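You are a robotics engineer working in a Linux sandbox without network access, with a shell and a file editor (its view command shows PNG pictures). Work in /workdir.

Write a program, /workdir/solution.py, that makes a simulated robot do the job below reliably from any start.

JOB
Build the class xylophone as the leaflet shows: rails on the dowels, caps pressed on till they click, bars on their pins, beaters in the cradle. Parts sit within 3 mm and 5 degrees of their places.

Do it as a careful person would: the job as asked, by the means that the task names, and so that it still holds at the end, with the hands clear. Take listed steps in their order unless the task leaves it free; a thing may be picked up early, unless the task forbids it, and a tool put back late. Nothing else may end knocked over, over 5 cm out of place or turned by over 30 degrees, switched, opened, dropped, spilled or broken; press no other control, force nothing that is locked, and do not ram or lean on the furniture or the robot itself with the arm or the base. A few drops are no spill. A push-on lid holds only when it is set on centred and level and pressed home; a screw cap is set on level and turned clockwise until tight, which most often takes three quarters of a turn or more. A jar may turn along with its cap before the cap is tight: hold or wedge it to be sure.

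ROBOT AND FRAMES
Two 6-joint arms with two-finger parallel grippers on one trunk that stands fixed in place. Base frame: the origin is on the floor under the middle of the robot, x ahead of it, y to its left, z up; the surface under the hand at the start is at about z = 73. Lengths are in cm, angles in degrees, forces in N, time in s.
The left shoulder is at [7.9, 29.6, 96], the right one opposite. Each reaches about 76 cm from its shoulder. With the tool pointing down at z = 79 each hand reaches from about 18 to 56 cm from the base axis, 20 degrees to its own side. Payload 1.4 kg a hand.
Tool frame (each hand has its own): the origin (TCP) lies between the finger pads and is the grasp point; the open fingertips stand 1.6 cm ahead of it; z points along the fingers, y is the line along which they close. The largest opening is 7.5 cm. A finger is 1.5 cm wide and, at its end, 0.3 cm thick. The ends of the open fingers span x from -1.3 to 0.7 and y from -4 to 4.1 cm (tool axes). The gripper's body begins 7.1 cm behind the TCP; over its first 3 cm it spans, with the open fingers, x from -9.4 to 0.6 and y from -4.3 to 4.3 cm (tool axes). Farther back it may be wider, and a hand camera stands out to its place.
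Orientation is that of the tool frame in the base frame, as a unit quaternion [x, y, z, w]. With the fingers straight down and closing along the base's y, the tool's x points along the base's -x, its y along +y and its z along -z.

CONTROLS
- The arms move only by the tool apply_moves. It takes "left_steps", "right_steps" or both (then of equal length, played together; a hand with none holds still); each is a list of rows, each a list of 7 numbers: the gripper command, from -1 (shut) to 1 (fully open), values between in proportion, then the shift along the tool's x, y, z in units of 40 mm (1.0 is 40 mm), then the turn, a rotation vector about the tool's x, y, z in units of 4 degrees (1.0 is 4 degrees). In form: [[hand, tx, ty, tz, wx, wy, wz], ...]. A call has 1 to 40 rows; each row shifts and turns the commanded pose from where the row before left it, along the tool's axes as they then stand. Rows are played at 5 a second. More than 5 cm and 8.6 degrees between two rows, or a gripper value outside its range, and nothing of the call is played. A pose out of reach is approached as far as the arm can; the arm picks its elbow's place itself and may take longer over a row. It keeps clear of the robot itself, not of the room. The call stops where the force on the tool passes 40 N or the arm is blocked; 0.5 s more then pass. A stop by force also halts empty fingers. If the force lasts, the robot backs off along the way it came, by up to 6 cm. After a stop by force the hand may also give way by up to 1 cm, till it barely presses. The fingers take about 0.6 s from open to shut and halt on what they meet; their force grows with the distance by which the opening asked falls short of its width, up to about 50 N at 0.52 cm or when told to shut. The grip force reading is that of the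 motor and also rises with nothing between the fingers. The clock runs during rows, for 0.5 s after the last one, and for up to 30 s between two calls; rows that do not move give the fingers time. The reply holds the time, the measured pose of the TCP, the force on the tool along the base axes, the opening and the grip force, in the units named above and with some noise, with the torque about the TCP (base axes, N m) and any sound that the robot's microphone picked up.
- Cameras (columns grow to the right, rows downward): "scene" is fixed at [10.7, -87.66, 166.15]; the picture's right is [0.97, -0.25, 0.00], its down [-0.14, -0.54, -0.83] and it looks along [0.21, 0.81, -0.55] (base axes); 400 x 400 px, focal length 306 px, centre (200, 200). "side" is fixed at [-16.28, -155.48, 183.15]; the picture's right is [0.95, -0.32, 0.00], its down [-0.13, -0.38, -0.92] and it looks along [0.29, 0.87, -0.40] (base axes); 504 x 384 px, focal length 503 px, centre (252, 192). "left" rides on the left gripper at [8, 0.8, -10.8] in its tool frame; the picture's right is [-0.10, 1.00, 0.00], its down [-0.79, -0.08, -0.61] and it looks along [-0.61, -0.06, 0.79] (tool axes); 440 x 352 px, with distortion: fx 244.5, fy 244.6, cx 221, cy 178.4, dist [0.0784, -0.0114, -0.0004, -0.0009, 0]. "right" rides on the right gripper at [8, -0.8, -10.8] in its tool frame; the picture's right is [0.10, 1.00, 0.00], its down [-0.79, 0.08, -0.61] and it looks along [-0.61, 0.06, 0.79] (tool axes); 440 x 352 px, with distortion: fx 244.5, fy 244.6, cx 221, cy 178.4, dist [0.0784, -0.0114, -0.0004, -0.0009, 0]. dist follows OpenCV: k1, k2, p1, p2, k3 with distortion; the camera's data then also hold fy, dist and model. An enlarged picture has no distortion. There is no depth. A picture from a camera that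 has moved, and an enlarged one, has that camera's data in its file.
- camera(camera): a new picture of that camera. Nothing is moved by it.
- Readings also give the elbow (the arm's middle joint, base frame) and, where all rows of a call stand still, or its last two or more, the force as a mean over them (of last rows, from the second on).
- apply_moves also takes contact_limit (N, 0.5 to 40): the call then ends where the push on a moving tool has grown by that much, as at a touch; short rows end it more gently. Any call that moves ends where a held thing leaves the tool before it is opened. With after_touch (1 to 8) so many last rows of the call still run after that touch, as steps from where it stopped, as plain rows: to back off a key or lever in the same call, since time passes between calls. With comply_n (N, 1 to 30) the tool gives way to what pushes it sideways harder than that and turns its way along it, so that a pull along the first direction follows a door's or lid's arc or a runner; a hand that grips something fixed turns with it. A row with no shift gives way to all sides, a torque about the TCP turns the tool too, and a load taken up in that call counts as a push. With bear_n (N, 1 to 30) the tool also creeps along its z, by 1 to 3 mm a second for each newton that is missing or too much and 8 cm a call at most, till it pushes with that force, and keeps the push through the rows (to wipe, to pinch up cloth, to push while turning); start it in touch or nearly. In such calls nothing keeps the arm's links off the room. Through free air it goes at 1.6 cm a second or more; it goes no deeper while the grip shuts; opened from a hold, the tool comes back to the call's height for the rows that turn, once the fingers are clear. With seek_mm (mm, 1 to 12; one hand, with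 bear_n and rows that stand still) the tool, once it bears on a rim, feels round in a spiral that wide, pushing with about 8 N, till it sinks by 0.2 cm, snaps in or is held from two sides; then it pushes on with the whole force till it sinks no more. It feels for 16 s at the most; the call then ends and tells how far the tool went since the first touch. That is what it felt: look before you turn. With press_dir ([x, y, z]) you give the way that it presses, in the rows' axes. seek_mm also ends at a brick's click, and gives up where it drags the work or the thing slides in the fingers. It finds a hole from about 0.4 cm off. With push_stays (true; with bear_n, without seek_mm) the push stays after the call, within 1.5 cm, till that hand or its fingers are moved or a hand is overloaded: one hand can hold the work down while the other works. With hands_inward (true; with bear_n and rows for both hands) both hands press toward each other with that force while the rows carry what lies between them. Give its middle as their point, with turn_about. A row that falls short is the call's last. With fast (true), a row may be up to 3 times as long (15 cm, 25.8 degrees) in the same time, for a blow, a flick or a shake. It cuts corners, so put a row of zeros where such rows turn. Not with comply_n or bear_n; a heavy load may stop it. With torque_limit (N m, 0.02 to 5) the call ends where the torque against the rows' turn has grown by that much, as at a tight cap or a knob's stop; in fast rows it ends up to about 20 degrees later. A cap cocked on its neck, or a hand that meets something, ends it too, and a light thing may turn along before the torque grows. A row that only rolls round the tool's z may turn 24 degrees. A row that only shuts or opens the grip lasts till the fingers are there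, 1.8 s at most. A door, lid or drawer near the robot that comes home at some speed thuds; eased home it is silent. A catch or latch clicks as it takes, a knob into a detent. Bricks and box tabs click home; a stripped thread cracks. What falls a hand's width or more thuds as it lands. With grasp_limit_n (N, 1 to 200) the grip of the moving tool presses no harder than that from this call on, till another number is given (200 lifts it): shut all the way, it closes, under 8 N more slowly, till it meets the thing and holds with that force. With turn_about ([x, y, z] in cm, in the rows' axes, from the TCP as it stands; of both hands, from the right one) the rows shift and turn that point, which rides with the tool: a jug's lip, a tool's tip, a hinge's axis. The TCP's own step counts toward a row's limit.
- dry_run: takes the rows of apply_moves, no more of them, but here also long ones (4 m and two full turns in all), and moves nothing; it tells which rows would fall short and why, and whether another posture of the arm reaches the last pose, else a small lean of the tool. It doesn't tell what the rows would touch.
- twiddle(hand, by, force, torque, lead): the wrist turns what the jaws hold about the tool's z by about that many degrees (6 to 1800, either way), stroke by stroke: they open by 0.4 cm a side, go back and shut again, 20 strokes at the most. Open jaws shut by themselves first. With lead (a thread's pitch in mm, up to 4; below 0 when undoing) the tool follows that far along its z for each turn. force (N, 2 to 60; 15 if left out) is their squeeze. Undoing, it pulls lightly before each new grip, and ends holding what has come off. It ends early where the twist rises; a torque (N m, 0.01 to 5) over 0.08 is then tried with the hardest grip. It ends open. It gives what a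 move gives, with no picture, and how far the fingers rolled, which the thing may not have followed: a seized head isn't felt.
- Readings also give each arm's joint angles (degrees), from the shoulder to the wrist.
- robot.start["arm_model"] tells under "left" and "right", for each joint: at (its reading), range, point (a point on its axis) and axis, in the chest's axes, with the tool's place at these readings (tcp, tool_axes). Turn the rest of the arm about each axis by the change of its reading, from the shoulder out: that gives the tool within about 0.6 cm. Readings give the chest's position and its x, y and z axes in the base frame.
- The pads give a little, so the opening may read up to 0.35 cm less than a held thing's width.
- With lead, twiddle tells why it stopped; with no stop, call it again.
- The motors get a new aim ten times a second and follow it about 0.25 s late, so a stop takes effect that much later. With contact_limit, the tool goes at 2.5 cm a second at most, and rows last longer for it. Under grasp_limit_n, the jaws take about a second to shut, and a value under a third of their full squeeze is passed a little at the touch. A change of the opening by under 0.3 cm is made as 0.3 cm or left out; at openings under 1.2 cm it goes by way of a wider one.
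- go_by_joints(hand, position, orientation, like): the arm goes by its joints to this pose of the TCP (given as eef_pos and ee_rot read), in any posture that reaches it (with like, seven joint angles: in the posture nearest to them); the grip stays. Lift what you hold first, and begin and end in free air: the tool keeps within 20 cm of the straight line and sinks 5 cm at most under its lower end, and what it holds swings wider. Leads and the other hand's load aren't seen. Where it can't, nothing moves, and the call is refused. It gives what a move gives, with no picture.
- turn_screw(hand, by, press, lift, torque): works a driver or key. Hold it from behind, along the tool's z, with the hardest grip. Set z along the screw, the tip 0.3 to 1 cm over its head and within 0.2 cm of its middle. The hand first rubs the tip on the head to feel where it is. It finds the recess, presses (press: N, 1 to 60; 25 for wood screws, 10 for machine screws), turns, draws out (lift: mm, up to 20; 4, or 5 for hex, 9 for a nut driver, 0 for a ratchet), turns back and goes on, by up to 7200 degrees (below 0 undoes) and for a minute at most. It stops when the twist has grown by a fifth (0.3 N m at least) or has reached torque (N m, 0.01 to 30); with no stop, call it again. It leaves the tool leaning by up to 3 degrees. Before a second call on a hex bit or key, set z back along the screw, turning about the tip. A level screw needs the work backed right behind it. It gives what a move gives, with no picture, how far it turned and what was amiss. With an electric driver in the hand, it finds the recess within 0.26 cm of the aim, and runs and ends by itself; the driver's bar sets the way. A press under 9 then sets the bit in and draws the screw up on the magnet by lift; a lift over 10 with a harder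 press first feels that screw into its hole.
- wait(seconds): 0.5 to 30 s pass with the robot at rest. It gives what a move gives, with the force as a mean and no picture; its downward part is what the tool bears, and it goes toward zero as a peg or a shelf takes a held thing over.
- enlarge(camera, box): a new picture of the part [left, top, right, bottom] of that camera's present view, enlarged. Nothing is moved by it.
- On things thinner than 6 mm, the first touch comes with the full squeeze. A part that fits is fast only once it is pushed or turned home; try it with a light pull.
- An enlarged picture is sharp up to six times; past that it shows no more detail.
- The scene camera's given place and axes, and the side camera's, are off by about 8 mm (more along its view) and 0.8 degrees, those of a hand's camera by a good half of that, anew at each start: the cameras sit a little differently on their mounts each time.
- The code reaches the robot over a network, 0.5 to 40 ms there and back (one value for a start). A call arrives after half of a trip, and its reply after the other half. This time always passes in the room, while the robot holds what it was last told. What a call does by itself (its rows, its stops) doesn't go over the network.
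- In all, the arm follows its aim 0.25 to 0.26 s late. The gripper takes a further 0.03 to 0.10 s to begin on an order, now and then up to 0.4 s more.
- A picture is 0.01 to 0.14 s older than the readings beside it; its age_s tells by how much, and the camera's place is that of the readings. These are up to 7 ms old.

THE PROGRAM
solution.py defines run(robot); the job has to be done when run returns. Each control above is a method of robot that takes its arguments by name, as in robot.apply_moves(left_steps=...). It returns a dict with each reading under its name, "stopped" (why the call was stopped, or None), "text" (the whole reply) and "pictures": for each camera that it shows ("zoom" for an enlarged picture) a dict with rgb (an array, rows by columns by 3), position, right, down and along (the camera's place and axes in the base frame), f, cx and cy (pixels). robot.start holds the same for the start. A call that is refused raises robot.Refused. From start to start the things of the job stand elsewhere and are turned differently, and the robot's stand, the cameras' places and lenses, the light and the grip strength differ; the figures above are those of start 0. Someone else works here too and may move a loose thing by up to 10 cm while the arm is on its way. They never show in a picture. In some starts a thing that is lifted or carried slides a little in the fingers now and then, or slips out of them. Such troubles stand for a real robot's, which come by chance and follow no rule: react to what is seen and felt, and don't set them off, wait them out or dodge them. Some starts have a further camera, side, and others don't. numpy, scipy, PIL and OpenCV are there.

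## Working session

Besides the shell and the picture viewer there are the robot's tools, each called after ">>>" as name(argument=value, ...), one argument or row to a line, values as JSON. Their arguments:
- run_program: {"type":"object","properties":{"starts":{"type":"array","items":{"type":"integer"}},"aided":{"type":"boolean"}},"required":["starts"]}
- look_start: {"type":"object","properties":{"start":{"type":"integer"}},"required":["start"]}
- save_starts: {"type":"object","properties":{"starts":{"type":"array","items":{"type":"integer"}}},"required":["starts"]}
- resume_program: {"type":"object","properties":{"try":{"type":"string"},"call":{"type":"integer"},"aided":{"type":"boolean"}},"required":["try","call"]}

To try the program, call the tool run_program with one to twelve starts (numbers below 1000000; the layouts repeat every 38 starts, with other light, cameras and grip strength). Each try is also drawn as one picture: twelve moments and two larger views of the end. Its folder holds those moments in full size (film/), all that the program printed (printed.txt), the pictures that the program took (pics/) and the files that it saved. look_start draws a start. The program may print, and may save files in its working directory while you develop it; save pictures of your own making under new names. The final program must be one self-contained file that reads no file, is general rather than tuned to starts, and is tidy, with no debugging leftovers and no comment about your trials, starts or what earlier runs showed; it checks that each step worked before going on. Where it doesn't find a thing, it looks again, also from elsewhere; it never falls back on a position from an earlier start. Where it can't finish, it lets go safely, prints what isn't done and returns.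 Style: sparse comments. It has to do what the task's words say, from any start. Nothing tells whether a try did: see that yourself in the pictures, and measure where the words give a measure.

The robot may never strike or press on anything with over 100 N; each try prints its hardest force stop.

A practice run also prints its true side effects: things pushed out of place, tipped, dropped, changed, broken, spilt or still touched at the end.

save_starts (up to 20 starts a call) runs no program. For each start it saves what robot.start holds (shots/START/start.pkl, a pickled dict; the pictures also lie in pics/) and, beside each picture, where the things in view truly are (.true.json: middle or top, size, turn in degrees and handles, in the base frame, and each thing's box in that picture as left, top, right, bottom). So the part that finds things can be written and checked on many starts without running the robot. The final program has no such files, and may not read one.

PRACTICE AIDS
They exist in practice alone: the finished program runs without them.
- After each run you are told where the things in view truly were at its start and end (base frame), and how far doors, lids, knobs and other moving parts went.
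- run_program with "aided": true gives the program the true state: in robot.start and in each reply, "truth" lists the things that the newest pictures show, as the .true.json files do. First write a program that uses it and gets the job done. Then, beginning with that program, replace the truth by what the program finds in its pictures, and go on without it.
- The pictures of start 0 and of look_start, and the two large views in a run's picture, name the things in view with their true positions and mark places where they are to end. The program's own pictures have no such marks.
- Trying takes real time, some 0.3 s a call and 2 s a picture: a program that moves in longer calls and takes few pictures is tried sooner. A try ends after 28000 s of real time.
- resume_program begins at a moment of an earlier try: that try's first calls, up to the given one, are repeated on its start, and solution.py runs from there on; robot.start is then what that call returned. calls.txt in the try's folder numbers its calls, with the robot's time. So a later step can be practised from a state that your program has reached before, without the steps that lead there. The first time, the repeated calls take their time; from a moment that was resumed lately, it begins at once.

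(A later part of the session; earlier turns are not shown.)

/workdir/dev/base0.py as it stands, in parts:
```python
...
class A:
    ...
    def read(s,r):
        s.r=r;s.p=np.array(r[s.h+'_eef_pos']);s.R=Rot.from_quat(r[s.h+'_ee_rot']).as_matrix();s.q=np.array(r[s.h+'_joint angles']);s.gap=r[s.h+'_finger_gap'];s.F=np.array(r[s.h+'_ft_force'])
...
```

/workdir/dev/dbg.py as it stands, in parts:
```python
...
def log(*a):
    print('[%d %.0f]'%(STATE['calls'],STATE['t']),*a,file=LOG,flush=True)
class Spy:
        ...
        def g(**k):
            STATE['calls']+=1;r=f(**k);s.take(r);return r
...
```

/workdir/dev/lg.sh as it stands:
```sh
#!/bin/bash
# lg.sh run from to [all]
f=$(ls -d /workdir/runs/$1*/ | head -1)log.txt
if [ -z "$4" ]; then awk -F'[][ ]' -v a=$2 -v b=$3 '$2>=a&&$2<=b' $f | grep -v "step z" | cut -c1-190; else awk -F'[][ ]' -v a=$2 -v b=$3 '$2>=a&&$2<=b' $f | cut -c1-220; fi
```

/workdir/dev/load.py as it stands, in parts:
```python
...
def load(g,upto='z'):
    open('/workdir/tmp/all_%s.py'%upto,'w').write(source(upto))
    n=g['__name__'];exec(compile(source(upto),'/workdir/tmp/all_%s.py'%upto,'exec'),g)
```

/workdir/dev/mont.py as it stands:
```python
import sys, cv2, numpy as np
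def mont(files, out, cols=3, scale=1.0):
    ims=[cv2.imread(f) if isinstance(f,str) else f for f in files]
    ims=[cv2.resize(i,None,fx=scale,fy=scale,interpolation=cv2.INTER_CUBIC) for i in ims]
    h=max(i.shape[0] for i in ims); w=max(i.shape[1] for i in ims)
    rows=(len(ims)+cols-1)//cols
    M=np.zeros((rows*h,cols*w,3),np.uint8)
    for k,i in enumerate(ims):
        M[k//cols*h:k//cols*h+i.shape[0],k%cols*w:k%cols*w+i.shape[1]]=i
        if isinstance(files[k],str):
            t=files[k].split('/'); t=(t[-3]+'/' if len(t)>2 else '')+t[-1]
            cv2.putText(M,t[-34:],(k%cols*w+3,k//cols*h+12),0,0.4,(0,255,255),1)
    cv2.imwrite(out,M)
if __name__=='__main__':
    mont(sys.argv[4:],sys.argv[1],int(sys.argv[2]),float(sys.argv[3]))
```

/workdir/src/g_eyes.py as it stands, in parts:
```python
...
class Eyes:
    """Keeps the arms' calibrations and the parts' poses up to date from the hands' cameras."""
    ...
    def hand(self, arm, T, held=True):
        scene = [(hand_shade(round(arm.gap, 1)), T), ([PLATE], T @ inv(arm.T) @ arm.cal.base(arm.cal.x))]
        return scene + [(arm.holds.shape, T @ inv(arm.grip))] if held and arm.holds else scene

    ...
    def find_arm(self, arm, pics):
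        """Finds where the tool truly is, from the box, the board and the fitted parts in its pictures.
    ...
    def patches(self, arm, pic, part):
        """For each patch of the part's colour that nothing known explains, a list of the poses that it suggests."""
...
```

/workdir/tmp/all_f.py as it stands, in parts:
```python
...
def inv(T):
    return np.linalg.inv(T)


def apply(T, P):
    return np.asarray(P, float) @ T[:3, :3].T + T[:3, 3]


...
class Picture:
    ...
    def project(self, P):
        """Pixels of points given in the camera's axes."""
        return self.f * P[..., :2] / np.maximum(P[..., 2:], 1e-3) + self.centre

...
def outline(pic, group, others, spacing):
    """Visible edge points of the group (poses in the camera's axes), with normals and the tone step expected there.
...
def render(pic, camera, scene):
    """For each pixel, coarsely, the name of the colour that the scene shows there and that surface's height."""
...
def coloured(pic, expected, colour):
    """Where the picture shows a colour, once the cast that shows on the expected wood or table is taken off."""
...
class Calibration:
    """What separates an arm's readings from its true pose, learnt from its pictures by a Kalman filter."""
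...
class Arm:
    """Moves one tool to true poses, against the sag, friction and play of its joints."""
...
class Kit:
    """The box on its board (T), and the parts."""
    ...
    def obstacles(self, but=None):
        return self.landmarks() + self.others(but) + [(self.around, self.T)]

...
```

```bash
cd /workdir; python3 dev/mont.py tmp/a.png 2 1 runs/026_start184/v0415_lying_orange.jpg runs/026_start184/v0419_lying_orange.jpg runs/026_start189/v1293_lying_pink.jpg runs/026_start189/v1301_lying_pink.jpg; dev/lg.sh 026_start160 503 545 | head -30; dev/lg.sh 026_start162 591 650
```

```text
[503 565]   reg r OK 0.69/704 [-0.03 -0.08 -0.06] [ 0.07 -0.05  0.04] sd [0.02 0.02 0.02]
[503 565]   see lying yellow 0.87/258 [-0.04  0.01  0.24] [ 0.09  0.61 -0.06] box [4.2  4.81 5.66] tilt 0.6
[503 565] PICK green left at [45.74 18.73 74.2 ] pitch 20 yaw 0 cost 1.2 open 1.5 to [47.24 -0.4  79.62]
[505 572]   fingers 3.98 -> 3.99
[510 578]   reg l OK 0.75/265 [0.01 0.02 0.07] [0.02 0.01 0.04] sd [0.03 0.02 0.03]
[510 578]   see lying green 0.99/291 [ 0.03 -0.02 -0.02] [ 0.01  0.02 -0.38] box [ 2.77 20.71 -0.02] tilt 0.0
[517 583]   reg l OK 0.76/205 [ 0.01 -0.02  0.05] [-0.06  0.04  0.  ] sd [0.03 0.02 0.03]
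[517 583]   see lying green 0.96/314 [ 0.01  0.01 -0.03] [ 0.01 -0.1   0.08] box [ 2.79 20.72 -0.05] tilt 0.1
[518 585]   fingers 0.00 -> 2.38
[519 587]    REPLY {'stopped': 'stopped in row 5 (left hand): the held thing left the tool; the commanded pose is now the measured one', 'stopped in row 5 (left hand)': 'the held thing left 
[519 587] TROUBLE stopped in row 5 (left hand): the held thing left the tool; the commanded pose is now the measured one
[520 588]   fingers 0.00 -> 0.00
[520 588] LOSE green
[521 589]   fingers 0.50 -> 0.60
[522 591] LOOK [ 4.18 20.87  0.  ] 19 0.72
[524 595]   fingers 7.50 -> 7.47
[527 597]   reg l OK 0.84/324 [-0.    0.06  0.03] [ 0.02 -0.03  0.08] sd [0.04 0.04 0.03]
[527 597]   see lying green 0.99/83 [-0.06  0.02 -0.  ] [-0.    0.02  0.12] box [ 2.42 20.84 -0.  ] tilt 0.0
[527 597]    missing []
[527 597] PICK green left at [45.42 18.84 74.2 ] pitch 10 yaw 0 cost 1.6 open 1.5 to [47.24 -0.4  79.62]
[528 598]   fingers 3.98 -> 3.98
[533 603]   reg l OK 0.76/261 [-0.02 -0.02  0.03] [0.05 0.04 0.02] sd [0.03 0.02 0.03]
[533 603]   see lying green 1.00/325 [-0.01  0.   -0.02] [-0.02  0.06 -0.04] box [ 2.4  20.85 -0.02] tilt 0.1
[542 609]   reg l OK 0.82/219 [0.03 0.03 0.04] [-0.01 -0.    0.05] sd [0.03 0.02 0.03]
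[542 609]   see lying green 0.97/331 [ 0.03  0.01 -0.05] [ 0.   -0.09 -0.05] box [ 2.43 20.85 -0.07] tilt 0.0
[543 611]   fingers 0.00 -> 2.38
[544 612] PUT green [4.24 1.6  5.42]
[591 711]   reg r OK 0.76/832 [-0.08 -0.   -0.02] [-0.02 -0.08  0.03] sd [0.02 0.02 0.02]
[591 711]   see lying yellow 0.92/278 [0.02 0.09 0.18] [0.09 0.34 0.19] box [4.26 4.89 5.6 ] tilt 0.4
[591 711] PICK green left at [41.83 18.7  74.22] pitch 10 yaw -0 cost 0.1 open 1.5 to [43.24 -0.4  79.62]
[593 718]   fingers 3.98 -> 4.00
[598 724]   reg l OK 0.86/278 [ 0.01 -0.05 -0.  ] [ 0.03 -0.02 -0.05] sd [0.03 0.02 0.03]
[598 724]   see lying green 0.97/302 [-0.08  0.02  0.  ] [-0.03 -0.1  -0.03] box [ 2.75 20.72  0.02] tilt 0.3
[607 732]   reg l OK 0.83/214 [ 0.02 -0.01 -0.01] [ 0.02 -0.02  0.04] sd [0.03 0.02 0.03]
[607 732]   see lying green 0.56/191 [-0.   -0.3  -0.08] [ 0.06 -0.19  0.05] box [ 2.75 20.42 -0.06] tilt 0.2
[608 733]   fingers 0.00 -> 2.41
[609 735] PUT green [4.24 1.6  5.42]
[614 741]   reg l OK 0.69/620 [-0.02 -0.03  0.02] [ 0.02 -0.07  0.02] sd [0.02 0.03 0.02]
[614 741]   see held green 0.50/125 [-0.02 -0.    0.13] [-0.08  1.48  0.54] box [4.17 1.4  9.3 ] tilt 1.4
[614 741] TROUBLE the green bar isn't seen between the fingers
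[615 742]   fingers 0.00 -> 2.41
[615 742] SET green [-14.   0.   0.]
[620 750]   reg l OK 0.89/173 [-0.02  0.07  0.02] [-0.01 -0.01  0.05] sd [0.02 0.04 0.02]
[620 750]   see held green 0.51/120 [-0.    0.    0.05] [0.08 0.04 0.55] box [-14.35   0.08   4.36] tilt 0.4
[625 756]   fingers 2.88 -> 2.92
[626 758] PICK green left at [25.  -2.  74.2] pitch 10 yaw -90 cost 0.6 open 1.5 to [43.24 -0.4  79.62]
[628 760]   fingers 3.98 -> 4.00
[632 762]   reg l OK 0.90/173 [-0.04  0.01 -0.03] [ 0.05  0.11 -0.07] sd [0.02 0.05 0.02]
[632 762]   see lying green 0.54/169 [-0.09  0.    0.03] [-0.06 -0.   -0.09] box [-14.09   0.     0.03] tilt 0.1
[632 762]   see lying green 0.99/84 [ 0.04  0.15 -0.  ] [ 0.03  0.01 -1.22] box [-14.08   5.54  -0.  ] tilt 0.0
[632 762] TROUBLE the green bar has moved
[633 763]   fingers 4.50 -> 4.50
[634 766] PICK green left at [24.92  3.54 74.2 ] pitch 10 yaw -90 cost 0.7 open 1.5 to [43.24 -0.4  79.62]
[635 767]   fingers 3.98 -> 4.00
[640 770]   reg l OK 0.87/186 [ 0.   -0.02  0.  ] [ 0.01  0.02 -0.03] sd [0.02 0.03 0.02]
[640 770]   see lying green 0.83/288 [-0.01  0.   -0.  ] [-0.11  0.04  0.09] box [-14.09   5.55  -0.01] tilt 0.1
[648 776]   reg l OK 0.85/126 [-0.04 -0.04  0.02] [ 0.01  0.03 -0.01] sd [0.02 0.03 0.02]
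[648 776]   see lying green 0.77/249 [ 0.01  0.   -0.02] [-0.1  -0.01  0.1 ] box [-14.08   5.55  -0.03] tilt 0.2
[649 778]   fingers 0.00 -> 2.38
[650 780] PUT green [4.24 1.6  5.42]
```

View /workdir/tmp/a.png

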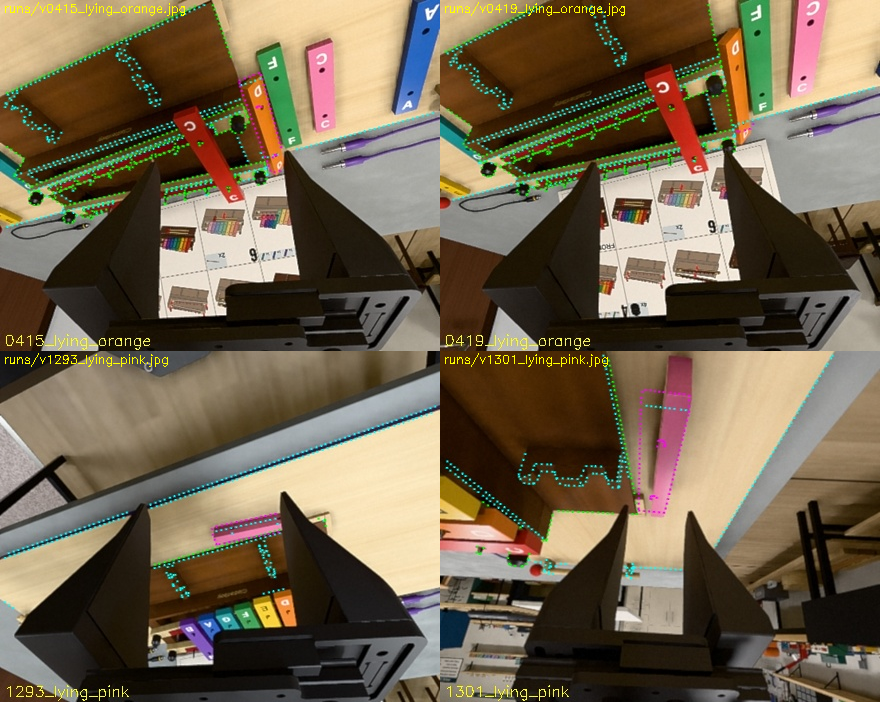

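```bash
cd /workdir; python3 - <<'E'
import glob,re,numpy as np
for f in sorted(glob.glob('runs/026*/log.txt')):
    for l in open(f):
        if 'see held' in l:
            m=re.findall(r'\[([^\]]*)\]',l);d=np.array(m[1].split(),float);r=np.array(m[2].split(),float);sh=float(l.split()[5].split('/')[0])
            if np.linalg.norm(d)>.4 or (np.linalg.norm(r)>4) or sh<.62: print(f[9:17],l.strip()[:130])
E
dev/lg.sh 026_start169 772 889 | grep -E "beater" | awk '!/see lying beater 0.[0-4]/' | head -40
```

```text
start154 [272 314]   see held cap 0.62/25 [ 0.93 -0.29  0.28] [-1.51 -5.86  0.02] box [ 0.25 15.46  8.62] tilt 6.0
start154 [283 321]   see held cap 1.00/37 [-0.82  0.27 -0.31] [ 0.32  1.24 -0.  ] box [-1.55 15.96  6.38] tilt 2.6
start160 [207 235]   see held cap 1.00/34 [ 0.03 -0.01  0.03] [-3.76 -6.14  0.02] box [ 9.22 15.36  8.29] tilt 7.8
start160 [350 410]   see held cap 0.76/28 [ 0.11 -0.06 -0.16] [2.95 3.14 0.02] box [  1.55 -15.68   7.9 ] tilt 4.5
start160 [362 417]   see held cap 0.90/36 [ 0.04 -0.04  0.33] [-4.94 -6.48  0.06] box [  1.24 -15.75   5.62] tilt 7.9
start162 [614 741]   see held green 0.50/125 [-0.02 -0.    0.13] [-0.08  1.48  0.54] box [4.17 1.4  9.3 ] tilt 1.4
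start162 [620 750]   see held green 0.51/120 [-0.    0.    0.05] [0.08 0.04 0.55] box [-14.35   0.08   4.36] tilt 0.4
start162 [926 1067]   see held beater 0.00/7 [0.01 0.01 0.  ] [ 0.01  0.   -0.07] box [-11.18 -24.03   5.22] tilt 2.2
start166 [295 336]   see held cap 0.55/17 [ 0.   -0.    0.01] [-0.21 -0.02  0.  ] box [-0.75 15.58  5.53] tilt 0.3
start169 [450 461]   see held yellow 0.61/158 [-0.   -0.01  0.02] [ 0.04 -0.01  0.2 ] box [4.12 4.88 9.01] tilt 0.1
start176 [856 940]   see held pink 0.97/230 [ 0.    0.08 -0.44] [ 1.12 -0.16 -0.15] box [-14.12   9.31   3.9 ] tilt 1.5
start176 [944 1037]   see held beater 0.61/36 [-0.03 -0.    0.  ] [ 0.01 -0.    0.36] box [-6.08  0.    2.71] tilt 0.3
start180 [356 427]   see held cap 0.79/45 [-0.04  0.4   0.19] [1.36 0.67 0.01] box [-7.99 24.46  4.65] tilt 1.8
start189 [801 1088]   see held cap 0.49/20 [ 0.   -0.01  0.02] [-0.01 -0.02  0.  ] box [  1.23 -15.8    8.01] tilt 0.3
start189 [834 1124]   see held cap 0.59/28 [0.02 0.   0.01] [ 0.06 -0.04 -0.  ] box [  1.17 -15.52   8.09] tilt 0.4
start189 [850 1134]   see held cap 0.76/38 [-0.41 -0.13  0.38] [ 0.64 -2.51  0.01] box [  0.84 -15.77   5.68] tilt 2.9
[772 776] PICK beater right at [ 46.69 -57.17  76.09] pitch 10 yaw -0 cost 0.7 open 1.5 to [ 40.52 -17.    76.85]
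[778 783]   see lying beater 0.87/82 [-0.04 -0.07 -0.03] [-0.   -0.03  0.11] box [  0.14 -40.24   1.85] tilt 0.0
[786 790]   see lying beater 0.84/36 [ 0.17 -0.13 -0.01] [ 0.   -0.09 -0.11] box [  0.31 -40.37   1.84] tilt 0.1
[788 792] PUT beater [-5.98  0.    2.65]
[794 806]   see held beater 0.99/103 [ 0.   -0.01  0.04] [0.9  0.01 0.26] box [-6.45 -0.02  5.38] tilt 9.1
[799 809]   see held beater 0.98/102 [ 0.    0.   -0.01] [-0.06 -0.    0.02] box [-6.    0.12  4.21] tilt 9.7
[805 812]   see held beater 0.98/99 [-0.01  0.   -0.  ] [-0.24 -0.   -0.18] box [-6.1  -0.02  2.72] tilt 9.6
[811 819]   see lying beater 0.97/213 [0.   0.12 0.  ] [0. 0. 0.] box [-5.98  0.12  2.65] tilt 10.0
[811 819] PICK beater left at [46.64 23.24 76.11] pitch 15 yaw 0 cost 0.5 open 1.5 to [ 37.32 -17.    76.85]
[819 833] LOSE beater
[819 833] TROUBLE the beater isn't where it was
[827 843]   see lying beater 0.88/72 [0.05 0.01 0.01] [0.   0.   0.03] box [ 0.05 40.21  1.91] tilt 0.0
[827 843] PICK beater left at [46.55 23.21 76.11] pitch 15 yaw 0 cost 0.5 open 1.5 to [ 37.32 -17.    76.85]
[833 849] LOSE beater
[833 849] TROUBLE the beater isn't where it was
[841 859]   see lying beater 0.90/76 [0.01 0.02 0.01] [0.   0.   0.07] box [ 0.01 40.22  1.91] tilt 0.0
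[841 859] PICK beater left at [46.51 23.22 76.11] pitch 15 yaw 0 cost 0.5 open 1.5 to [ 37.32 -17.    76.85]
[847 866]   see lying beater 0.73/43 [ 0.   -0.01 -0.1 ] [-0.03 -0.72  0.14] box [ 0.01 40.22  1.81] tilt 0.7
[857 874]   see lying beater 0.80/58 [0.3  0.02 0.29] [ 0.08  1.84 -0.3 ] box [ 0.31 40.24  2.1 ] tilt 1.1
[859 877] PUT beater [-9.18  0.    2.65]
[864 885]   see held beater 0.87/111 [ 0.02 -0.01 -0.  ] [-0.31  0.    0.1 ] box [-9.55 -0.13  5.45] tilt 9.6
[871 890]   see held beater 0.91/118 [ 0.   -0.01  0.01] [-0.2  -0.    0.03] box [-9.32  0.04  4.28] tilt 10.3
[880 895]   see held beater 0.88/114 [ 0.01 -0.01 -0.  ] [-0.17 -0.    0.08] box [-9.16 -0.1   2.84] tilt 10.6
[886 901]   see lying beater 0.97/202 [0.03 0.26 0.09] [ 0.14 -0.    0.49] box [-9.15  0.26  2.74] tilt 10.0
```

```bash
cd /workdir; dev/lg.sh 026_start189 0 260 | grep -E "LOOK|missing|FAIL|eye" | head -90 | cut -c1-100 | paste - - | cut -c1-150; dev/lg.sh 026_start189 506 856 | grep -vE "reg . OK|LOOK|missing|see lying cap 0.[0-4]" | head -60
```

```text
[11 10] eye left 0.91 [-0.21  0.35  0.48] [-0.05 -0.14 -0.09]	[15 13] LOOK [-16.   8.   0.]
[31 18]    missing ['cap', 'cap', 'red', 'orange', 'yellow', 'green', 'teal', 'blue', 'purple', 'pin	[31 18] LOOK [-15.  30.   0.]
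[35 41]    missing ['cap', 'cap', 'red', 'yellow', 'green', 'teal', 'purple', 'beater', 'beater']	[35 41] LOOK [ 9. 35.  0.]
[40 48]    missing ['cap', 'cap', 'red', 'yellow', 'teal', 'purple', 'beater']	[44 55] eye right 0.95 [ 0.64  0.1  -0.08] [ 0.2   0.02 -0.31]
[48 59] LOOK [-16.  -8.   0.]	[56 63]    missing ['cap', 'red', 'yellow', 'beater']
[56 63] LOOK [-15. -30.   0.]	[63 71]    missing ['cap', 'beater']
[63 71] LOOK [  9. -35.   0.]	[72 81]    missing ['cap']
[73 90] LOOK [ 19. -32.   0.] 19 0.72	[79 96]    missing ['cap']
[79 96] LOOK [19. 32.  0.] 19 0.72	[86 107]    missing ['cap']
[86 107] LOOK [  5. -48.   0.] 19 0.72	[93 120]    missing ['cap']
[93 120] LOOK [ 5. 48.  0.] 19 0.72	[98 133]   reg l FAIL 0.88/22 [0. 0. 0.] [0. 0. 0.] sd [0.12 0.14 0.11]
[98 133]    missing ['cap']	[98 133] LOOK [-17. -46.   0.] 19 0.72
[106 142]    missing ['cap']	[106 142] LOOK [-17.  46.   0.] 19 0.72
[110 152]    missing ['cap']	[110 152] LOOK [-22. -26.   0.] 19 0.72
[127 157]    missing ['cap']	[127 157] LOOK [-22.  26.   0.] 19 0.72
[145 179]    missing ['cap']	[145 179] LOOK [-23.  -6.   0.] 19 0.72
[184 207]    missing ['cap']	[184 207] LOOK [-23.   6.   0.] 19 0.72
[206 259]    missing ['cap']	[206 259] LOOK [-6. -8.  0.] 19 0.72
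[217 292]    missing ['cap']	[217 292] LOOK [-6.  8.  0.] 19 0.72
[229 313]    missing ['cap']	[229 313] LOOK [ 6. -8.  0.] 19 0.72
[237 337]    missing ['cap']	[237 337] LOOK [6. 8. 0.] 19 0.72
[245 353]    missing ['cap']	[245 353] LOOK [ -4. -28.   0.] 19 0.72
[253 366]    missing []	
[506 648] LOSE cap
[509 658]   fingers 7.50 -> 7.51
[515 660]   see lying cap 0.50/18 [0.18 0.01 0.  ] [ 0.   -0.    0.88] box [ 19.2  -28.69  -0.4 ] tilt 90.0
[515 660]   see lying cap 0.60/24 [-0.28  0.8  -0.12] [-3.62  3.13 39.74] box [ 19.3  -26.54  -0.52] tilt 85.5
[515 660]   see lying cap 0.62/26 [0.19 1.02 0.  ] [-0.04 -0.   -2.9 ] box [ 19.2  -26.08  -0.4 ] tilt 90.0
[522 666]   see lying cap 0.56/27 [0.23 0.76 0.01] [-0.04 -0.   -2.45] box [ 19.23 -26.55  -0.39] tilt 90.0
[528 674]   see lying cap 0.50/12 [ 0.1  -0.05  0.  ] [0.02 0.   0.  ] box [  1.28 -13.88   0.7 ] tilt 0.0
[531 674]   see lying cap 0.65/4 [ 0.05 -0.56  0.  ] [ 0.01 -0.    0.94] box [  7.91 -14.66   1.6 ] tilt 90.0
[537 674]   see lying cap 0.58/28 [0.19 0.3  0.  ] [-0.03 -0.   -1.  ] box [ 19.12 -26.72  -0.4 ] tilt 90.0
[561 714]   see lying cap 0.53/16 [-0.21 -0.15 -0.1 ] [  2.26   2.13 -39.25] box [ 19.23 -28.69  -0.5 ] tilt 87.1
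[561 714]   see lying cap 0.71/18 [0.21 1.13 0.01] [-0.04 -0.   -2.32] box [ 19.08 -26.05  -0.39] tilt 90.0
[567 731]   see lying cap 0.59/25 [0.16 0.63 0.01] [-0.02  0.    0.75] box [ 19.13 -26.72  -0.39] tilt 90.0
[600 740]   see lying cap 0.50/17 [-0.21  0.46 -0.01] [-0.   -0.   -0.96] box [ 18.65 -26.69  -0.41] tilt 90.0
[610 819]   fingers 7.50 -> 7.47
[749 1018]   see lying cap 0.95/53 [0.06 0.21 0.01] [-0.    0.05  0.  ] box [-5.65 44.5  -1.19] tilt 0.1
[749 1018] PICK cap left at [47.35 49.   73.01] pitch 10 yaw -60 cost 2.7 open 1.3 to [36.  13.5 74.2]
[750 1022]   fingers 2.86 -> 2.89
[755 1028]   see lying cap 0.99/69 [-0.01 -0.11  0.02] [ 0.04  0.03 -0.  ] box [-5.66 44.4  -1.17] tilt 0.1
[763 1034]   see lying cap 0.92/78 [ 0.02  0.01 -0.01] [0.   0.02 0.  ] box [-5.64 44.4  -1.18] tilt 0.1
[764 1035]   fingers 0.00 -> 1.48
[765 1037] SET cap [-17.   9.   0.]
[770 1047]   see held cap 1.00/32 [ 0.02 -0.01  0.01] [-0.02 -0.    0.  ] box [-17.36   9.15   4.26] tilt 0.5
[775 1053]   fingers 1.96 -> 1.96
[776 1055] PICK cap right at [36.  13.5 74.2] pitch 20 yaw 60 cost 0.6 open 1.5 to [ 54.2  -11.2   79.35]
[778 1061]   fingers 3.06 -> 3.03
[783 1069]   see lying cap 0.98/62 [-0.32  0.09  0.04] [-0.03  0.04 -0.  ] box [-17.32   9.09   0.04] tilt 0.1
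[794 1077]   see lying cap 0.99/66 [-0.11 -0.05  0.04] [ 0.01  0.01 -0.  ] box [-17.42   9.04   0.08] tilt 0.1
[795 1078]   fingers 0.00 -> 1.48
[796 1080] PUT cap [  1.2  -15.7    5.15]
[801 1088]   see held cap 0.49/20 [ 0.   -0.01  0.02] [-0.01 -0.02  0.  ] box [  1.23 -15.8    8.01] tilt 0.3
[801 1088] TROUBLE the cap isn't seen between the fingers
[802 1089]   fingers 0.00 -> 1.48
[802 1089] SET cap [  1. -21.   0.]
[807 1095]   see held cap 0.70/29 [ 0.   -0.    0.02] [ 0.05 -0.05  0.  ] box [  0.9  -21.11   4.56] tilt 0.1
[812 1100]   fingers 1.96 -> 1.96
[813 1103] PICK cap right at [ 54.  -16.5  74.2] pitch 20 yaw -15 cost 0.6 open 1.5 to [ 54.2  -11.2   79.35]
[815 1108]   fingers 3.06 -> 3.07
[819 1110]   see lying cap 1.00/50 [-0.17  0.13 -0.02] [ 0.   -0.03  0.  ] box [  0.83 -20.87  -0.02] tilt 0.0
[827 1116]   see lying cap 1.00/47 [-0.03 -0.09 -0.  ] [ 0.01 -0.01  0.  ] box [  0.79 -20.95  -0.03] tilt 0.0
[828 1117]   fingers 0.00 -> 1.48
[829 1119] PUT cap [  1.2  -15.7    5.15]
[834 1124]   see held cap 0.59/28 [0.02 0.   0.01] [ 0.06 -0.04 -0.  ] box [  1.17 -15.52   8.09] tilt 0.4
[841 1128]   see held cap 0.92/45 [ 0.    0.   -0.01] [ 0.01 -0.   -0.  ] box [  1.22 -15.58   6.87] tilt 1.1
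[850 1134]   see held cap 0.76/38 [-0.41 -0.13  0.38] [ 0.64 -2.51  0.01] box [  0.84 -15.77   5.68] tilt 2.9
[851 1136]      bear [ -0.  -0. -10.] [ 53.81 -11.24  81.35] F [ 2.76  1.11 10.6 ] gap 1.48 
[852 1137]      bear [ -0.  -0. -16.] [ 53.76 -11.25  81.18] F [-5.45 -2.11 15.22] gap 1.48 
[853 1138]    REPLY {'heard': 'snap'}
[853 1138]      bear [ -0.  -0. -21.] [ 53.68 -11.28  81.  ] F [-3.34 -1.37 21.38] gap 1.48 CLICK
[854 1140]      bear [-0. -0. -0.] [ 53.84 -11.26  81.44] F [-7.61 -2.97  0.07] gap 1.48 CLICK
[855 1141]   fingers 1.96 -> 2.00
[856 1143] PICK red right at [ 55.85 -21.18  74.2 ] pitch 15 yaw -0 cost 3.1 open 1.5 to [39.  -7.5 74.2]
```

```bash
cd /workdir; ls runs/026_start189/pics | sed -n '1,60p' | tr '\n' ' '; ls runs/026_start189 | grep -E "^v0(03|04|09|10|11|24|25)" | tr '\n' ' '; ls runs/026_start169 | grep -E "^v08(19|47|57|64|71)"
```

```text
000_left.json 000_left.png 000_right.json 000_right.png 000_scene.json 000_scene.png 000_side.json 000_side.png 012_zoom.json 012_zoom.png 017_zoom.json 017_zoom.png 023_zoom.json 023_zoom.png 024_zoom.json 024_zoom.png 025_zoom.json 025_zoom.png 026_zoom.json 026_zoom.png 027_zoom.json 027_zoom.png 029_zoom.json 029_zoom.png 030_zoom.json 030_zoom.png 031_zoom.json 031_zoom.png 032_zoom.json 032_zoom.png 034_zoom.json 034_zoom.png 035_zoom.json 035_zoom.png 036_zoom.json 036_zoom.png 042_zoom.json 042_zoom.png 047_zoom.json 047_zoom.png 048_zoom.json 048_zoom.png 053_zoom.json 053_zoom.png 058_zoom.json 058_zoom.png 063_zoom.json 063_zoom.png 064_zoom.json 064_zoom.png 066_zoom.json 066_zoom.png 067_zoom.json 067_zoom.png 072_zoom.json 072_zoom.png 073_zoom.json 073_zoom.png 074_zoom.json 074_zoom.png v0030_lying_cap.jpg v0031_lying_cap.jpg v0035_lying_blue.jpg v0035_lying_green.jpg v0035_lying_orange.jpg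 v0035_lying_pink.jpg v0039_lying_green.jpg v0040_lying_beater.jpg v0092_lying_cap.jpg v0093_lying_cap.jpg v0098_regfail.jpg v0104_lying_cap.jpg v0105_lying_cap.jpg v0106_lying_cap.jpg v0115_lying_cap.jpg v0116_lying_cap.jpg v0117_lying_cap.jpg v0118_lying_cap.jpg v0119_lying_cap.jpg v0243_lying_cap.jpg v0244_lying_cap.jpg v0245_lying_cap.jpg v0251_lying_cap.jpg v0252_lying_cap.jpg v0253_lying_cap.jpg v0819_lying_beater.jpg
v0847_lying_beater.jpg
v0857_lying_beater.jpg
v0864_held_beater.jpg
v0871_held_beater.jpg
```

```bash
cd /workdir; cat > dev/pic.py <<'E'
# pic.py run call... -> picture file for those calls (pictures are numbered by the tool's own count)
import sys,glob,json,os
d=glob.glob('/workdir/runs/%s*/'%sys.argv[1])[0]
calls=[int(l.split()[0]) for l in open(d+'calls.txt') if 'enlarge' in l];pics=sorted(glob.glob(d+'pics/*_zoom.png'),key=lambda f:int(os.path.basename(f).split('_')[0]))
for c in map(int,sys.argv[2:]):
    k=max(i for i,x in enumerate(calls) if x<=c);print(pics[k] if k<len(pics) else 'none%d/%d'%(k,len(pics)))
E
python3 dev/pic.py 026_start189 35 39 98 110; python3 dev/mont.py tmp/a.png 2 1 $(python3 dev/pic.py 026_start189 35 39 98 110) ; python3 dev/mont.py tmp/b.png 2 0.7 runs/026_start189/v0253_lying_cap.jpg runs/026_start189/v0117_lying_cap.jpg runs/026_start169/v0819_lying_beater.jpg runs/026_start169/v0857_lying_beater.jpg runs/026_start169/v0864_held_beater.jpg runs/026_start189/v0801_held_cap.jpg runs/026_start154/v0272_held_cap.jpg runs/026_start189/v0850_held_cap.jpg
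```

```text
/workdir/runs/026_start189/pics/042_zoom.png
/workdir/runs/026_start189/pics/047_zoom.png
/workdir/runs/026_start189/pics/119_zoom.png
/workdir/runs/026_start189/pics/133_zoom.png
```

View /workdir/tmp/a.png

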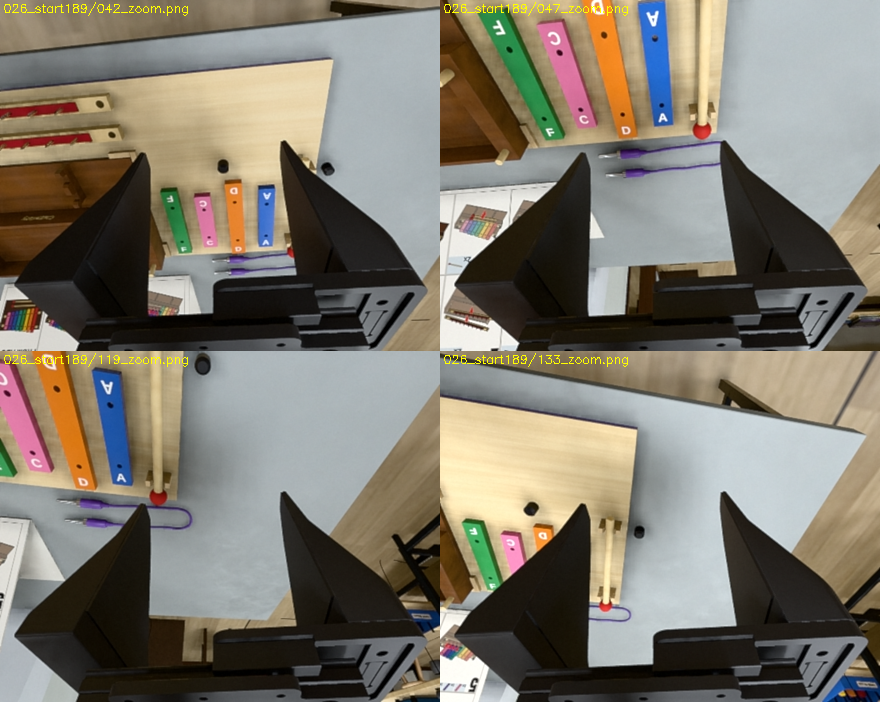

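View /workdir/tmp/b.png

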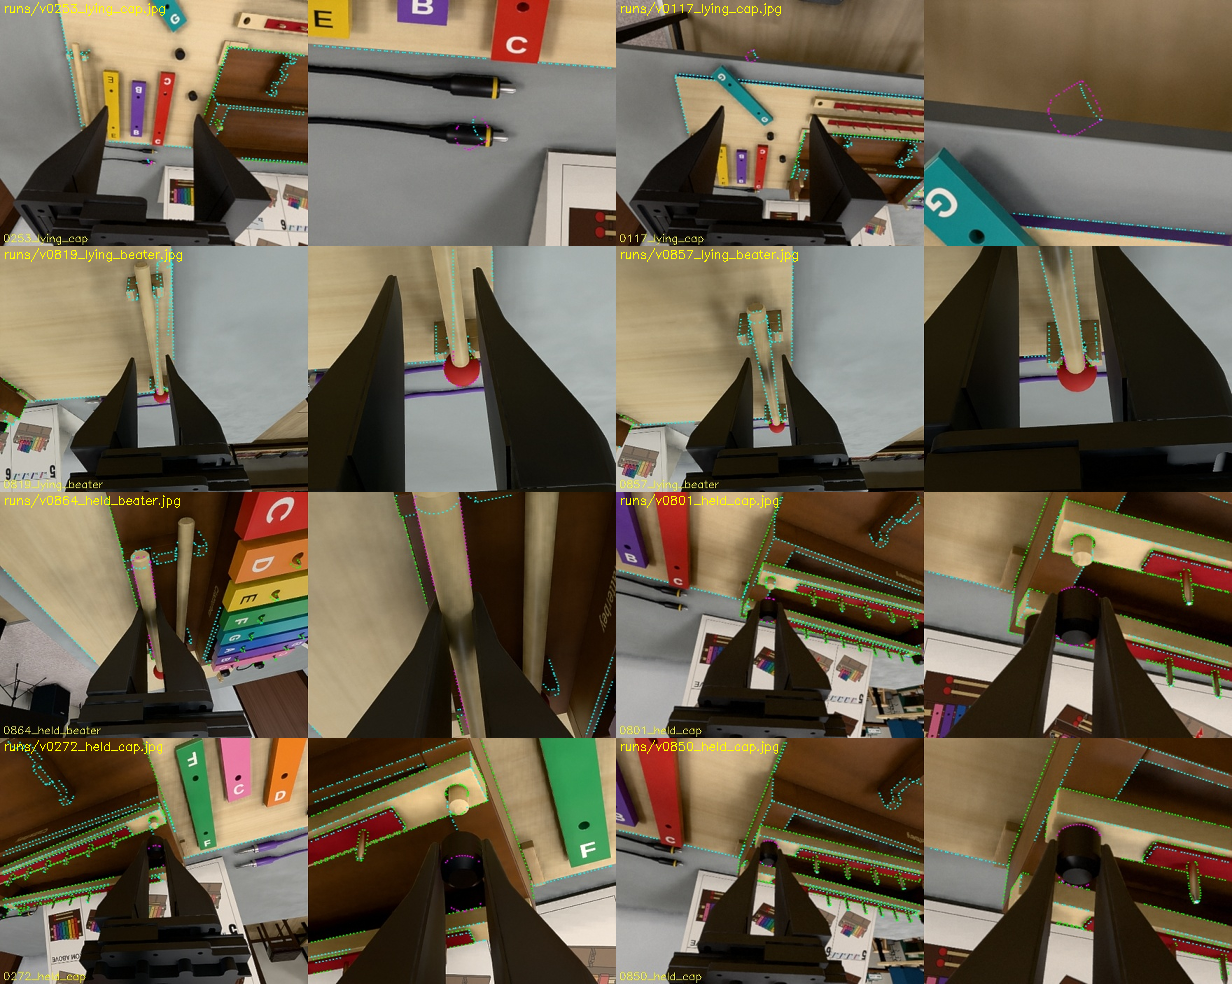

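```bash
cd /workdir; cat dev/rep.py dev/load.py; sed -n 1,12p runs/026_start189/calls.txt; cat runs/026_start189/pics/133_zoom.json | head -c 600
```

```text
import sys,re,glob
# per put: attempts, shares
for d in sys.argv[1:]:
    L=open(d+'/log.txt').read().split('\n');out=[];cur=None
    for l in L:
        if '] PUT' in l: cur=dict(k=l.split()[3][:3],held=[],fail=0,n=l.split()[0][1:],last='',F=0);out.append(cur)
        elif '] PICK' in l or '] LOOK' in l: cur=None
        elif cur:
            if 'see held' in l: cur['held'].append(float(l.split()[5][:4]))
            if 'FAIL' in l: cur['fail']+=1
            if 'see lying' in l: cur['last']=l.split()[5][:4]+':'+'%.2f'%max(abs(float(x)) for x in re.search(r'\[([^\]]*)\]',l.split('/',1)[1]).group(1).split())
            if 'CLICK' in l and not cur['F']: cur['F']=l.split('bear')[1].split(']')[0].split()[-1]
    print(d[-9:],' '.join('%s%d(%.1f%s)%s'%(c['k'],len(c['held']),min(c['held'],default=0),' R%d'%c['fail'] if c['fail'] else '',c['last'] or c['F']) for c in out))
from util import *
import glob
def source(upto='z'):
    return ''.join(open(f).read() for f in sorted(glob.glob('/workdir/src/*.py')) if f.split('/')[-1][0]<=upto)
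def load(g,upto='z'):
    open('/workdir/tmp/all_%s.py'%upto,'w').write(source(upto))
    n=g['__name__'];exec(compile(source(upto),'/workdir/tmp/all_%s.py'%upto,'exec'),g)
1 1.0 s go_by_joints
2 1.7 s go_by_joints
3 3.0 s go_by_joints
4 4.0 s wait
5 5.0 s wait
6 5.9 s go_by_joints
7 6.9 s wait
8 7.9 s wait
9 8.7 s go_by_joints
10 9.7 s wait
11 9.7 s enlarge
12 11.3 s go_by_joints
{"position": [23.88, 47.15, 104.27], "right": [-0.1887, 0.9816, 0.0287], "down": [0.7666, 0.129, 0.629], "along": [0.6138, 0.1406, -0.7769], "f": 252.3, "cx": 220.4, "cy": 177.4, "age_s": 0.022}
```

```bash
cd /workdir; cat > dev/replay.py <<'E'
"""rebuilds the state at each look of a run"""
import os;os.environ['OMP_NUM_THREADS']='1'
import sys,glob,json,pickle,time
sys.path.insert(0,'/workdir/dev')
from load import *
load(globals(),'z')
from PIL import Image
np.set_printoptions(precision=2,suppress=True,linewidth=200)
class Run:
    def __init__(s,name):
        s.d=d=glob.glob('/workdir/runs/%s*/'%name)[0];s.snaps=[];f=open(d+'snaps.pkl','rb')
        while True:
            try: s.snaps.append(pickle.load(f))
            except Exception: break
        calls=[int(l.split()[0]) for l in open(d+'calls.txt') if 'enlarge' in l]
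        s.files=dict(zip(calls,sorted(glob.glob(d+'pics/*_zoom.png'),key=lambda f:int(os.path.basename(f).split('_')[0]))))
    def pic(s,c):
        f=s.files[c];j=json.load(open(f[:-3]+'json'));j['rgb']=np.array(Image.open(f).convert('RGB'));return Picture(j)
    def at(s,call,reg=True):
        return s.make([x for x in s.snaps if x['call']<=call][-1],reg)
    def make(s,x,reg=True):
        kit=Kit();kit.T=x['kit']
        for p,(T,fit) in zip(kit.parts,x['parts']): p.T,p.fitted=T,fit
        a=Arm.__new__(Arm);a.side=x['side'];a.hand='left' if a.side>0 else 'right';a.cal=Calibration(a.side);a.cal.x,a.cal.P=(v.copy() for v in x['cal'])
        a.q,a.eye,a.gap,a.grip=x['q'],x['eye'],x['gap'],x['grip'];a.opening=a.gap;a.holds=None if x['holds'] is None else kit.parts[x['holds']]
        n=len(x['pics']);pics=[s.pic(c) for c in range(x['call']-n+1,x['call']+1)]
        for p,(f,c,_) in zip(pics,x['pics']): p.f,p.centre=f,c
        def photo(point=None,zoom=1.):
            w=pics[0]
            if point is None: return w
            uv=w.project(apply(inv(a.T@a.eye),point));c=x['call']+1
            while c in s.files:
                z=s.pic(c);c+=1
                if abs(z.f/w.f-zoom)<.3 and np.abs(z.project(apply(inv(a.T@a.eye),point))-z.size/2).max()<100: return z
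            half=w.size/2/zoom;m=np.clip(uv+.5,half,w.size-half);o=m-half
            rgb=cv2.warpAffine(w.rgb,np.array([[zoom,0,(.5-o[0])*zoom-.5],[0,zoom,(.5-o[1])*zoom-.5]]),tuple(map(int,w.size)),flags=cv2.INTER_CUBIC)
            cx,cy=(w.centre+.5-o)*zoom
            return Picture(dict(rgb=rgb,f=w.f*zoom,cx=cx,cy=cy,position=w.read[:3,3],right=w.read[:3,0],down=w.read[:3,1],along=w.read[:3,2]))
        a.photo=photo;e=Eyes(kit)
        if reg: e.find_arm(a,pics)
        return e,a,pics
def overlay(pic,C,group,others,im=None,col=(0,255,0)):
    im=np.ascontiguousarray(pic.rgb[:,:,::-1]).copy() if im is None else im
    V=inv(C);P,n,st=outline(pic,[(a,V@T) for a,T in group],[(a,V@T) for a,T in others],5)
    for (u,v),k in zip(pic.project(P),st.any(1)): cv2.circle(im,(int(u*8+.5),int(v*8+.5)),4,col if k else (255,255,0),-1,cv2.LINE_AA,3)
    return im
def sheet(ims,cols,out='/workdir/tmp/a.png',scale=1):
    ims=list(ims);ims+=[ims[0]*0]*(-len(ims)%cols);im=np.vstack([np.hstack(ims[i:i+cols]) for i in range(0,len(ims),cols)]);cv2.imwrite(out,cv2.resize(im,None,fx=scale,fy=scale,interpolation=cv2.INTER_AREA))
E
cat > dev/t40.py <<'E'
from replay import *
r=Run('026_start189');ims=[]
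for c in (35,110):
    e,a,pics=r.at(c);part=next(p for p in e.kit.parts if p.kind=='cap' and p.T is None);pic=pics[0]
    expected,ground=render(pic,a.T@a.eye,e.kit.obstacles(part)+e.hand(a,a.T))
    m=coloured(pic,expected,'black');im=pic.rgb[:,:,::-1].copy();im[m]=(0,0,255);im[expected=='hand']//=2;ims.append(im)
    print(c,[g[0][:3,3] for g in e.patches(a,pic,part)])
sheet(ims,2)
E
python3 dev/t40.py
```

```text
35 []
110 []
```

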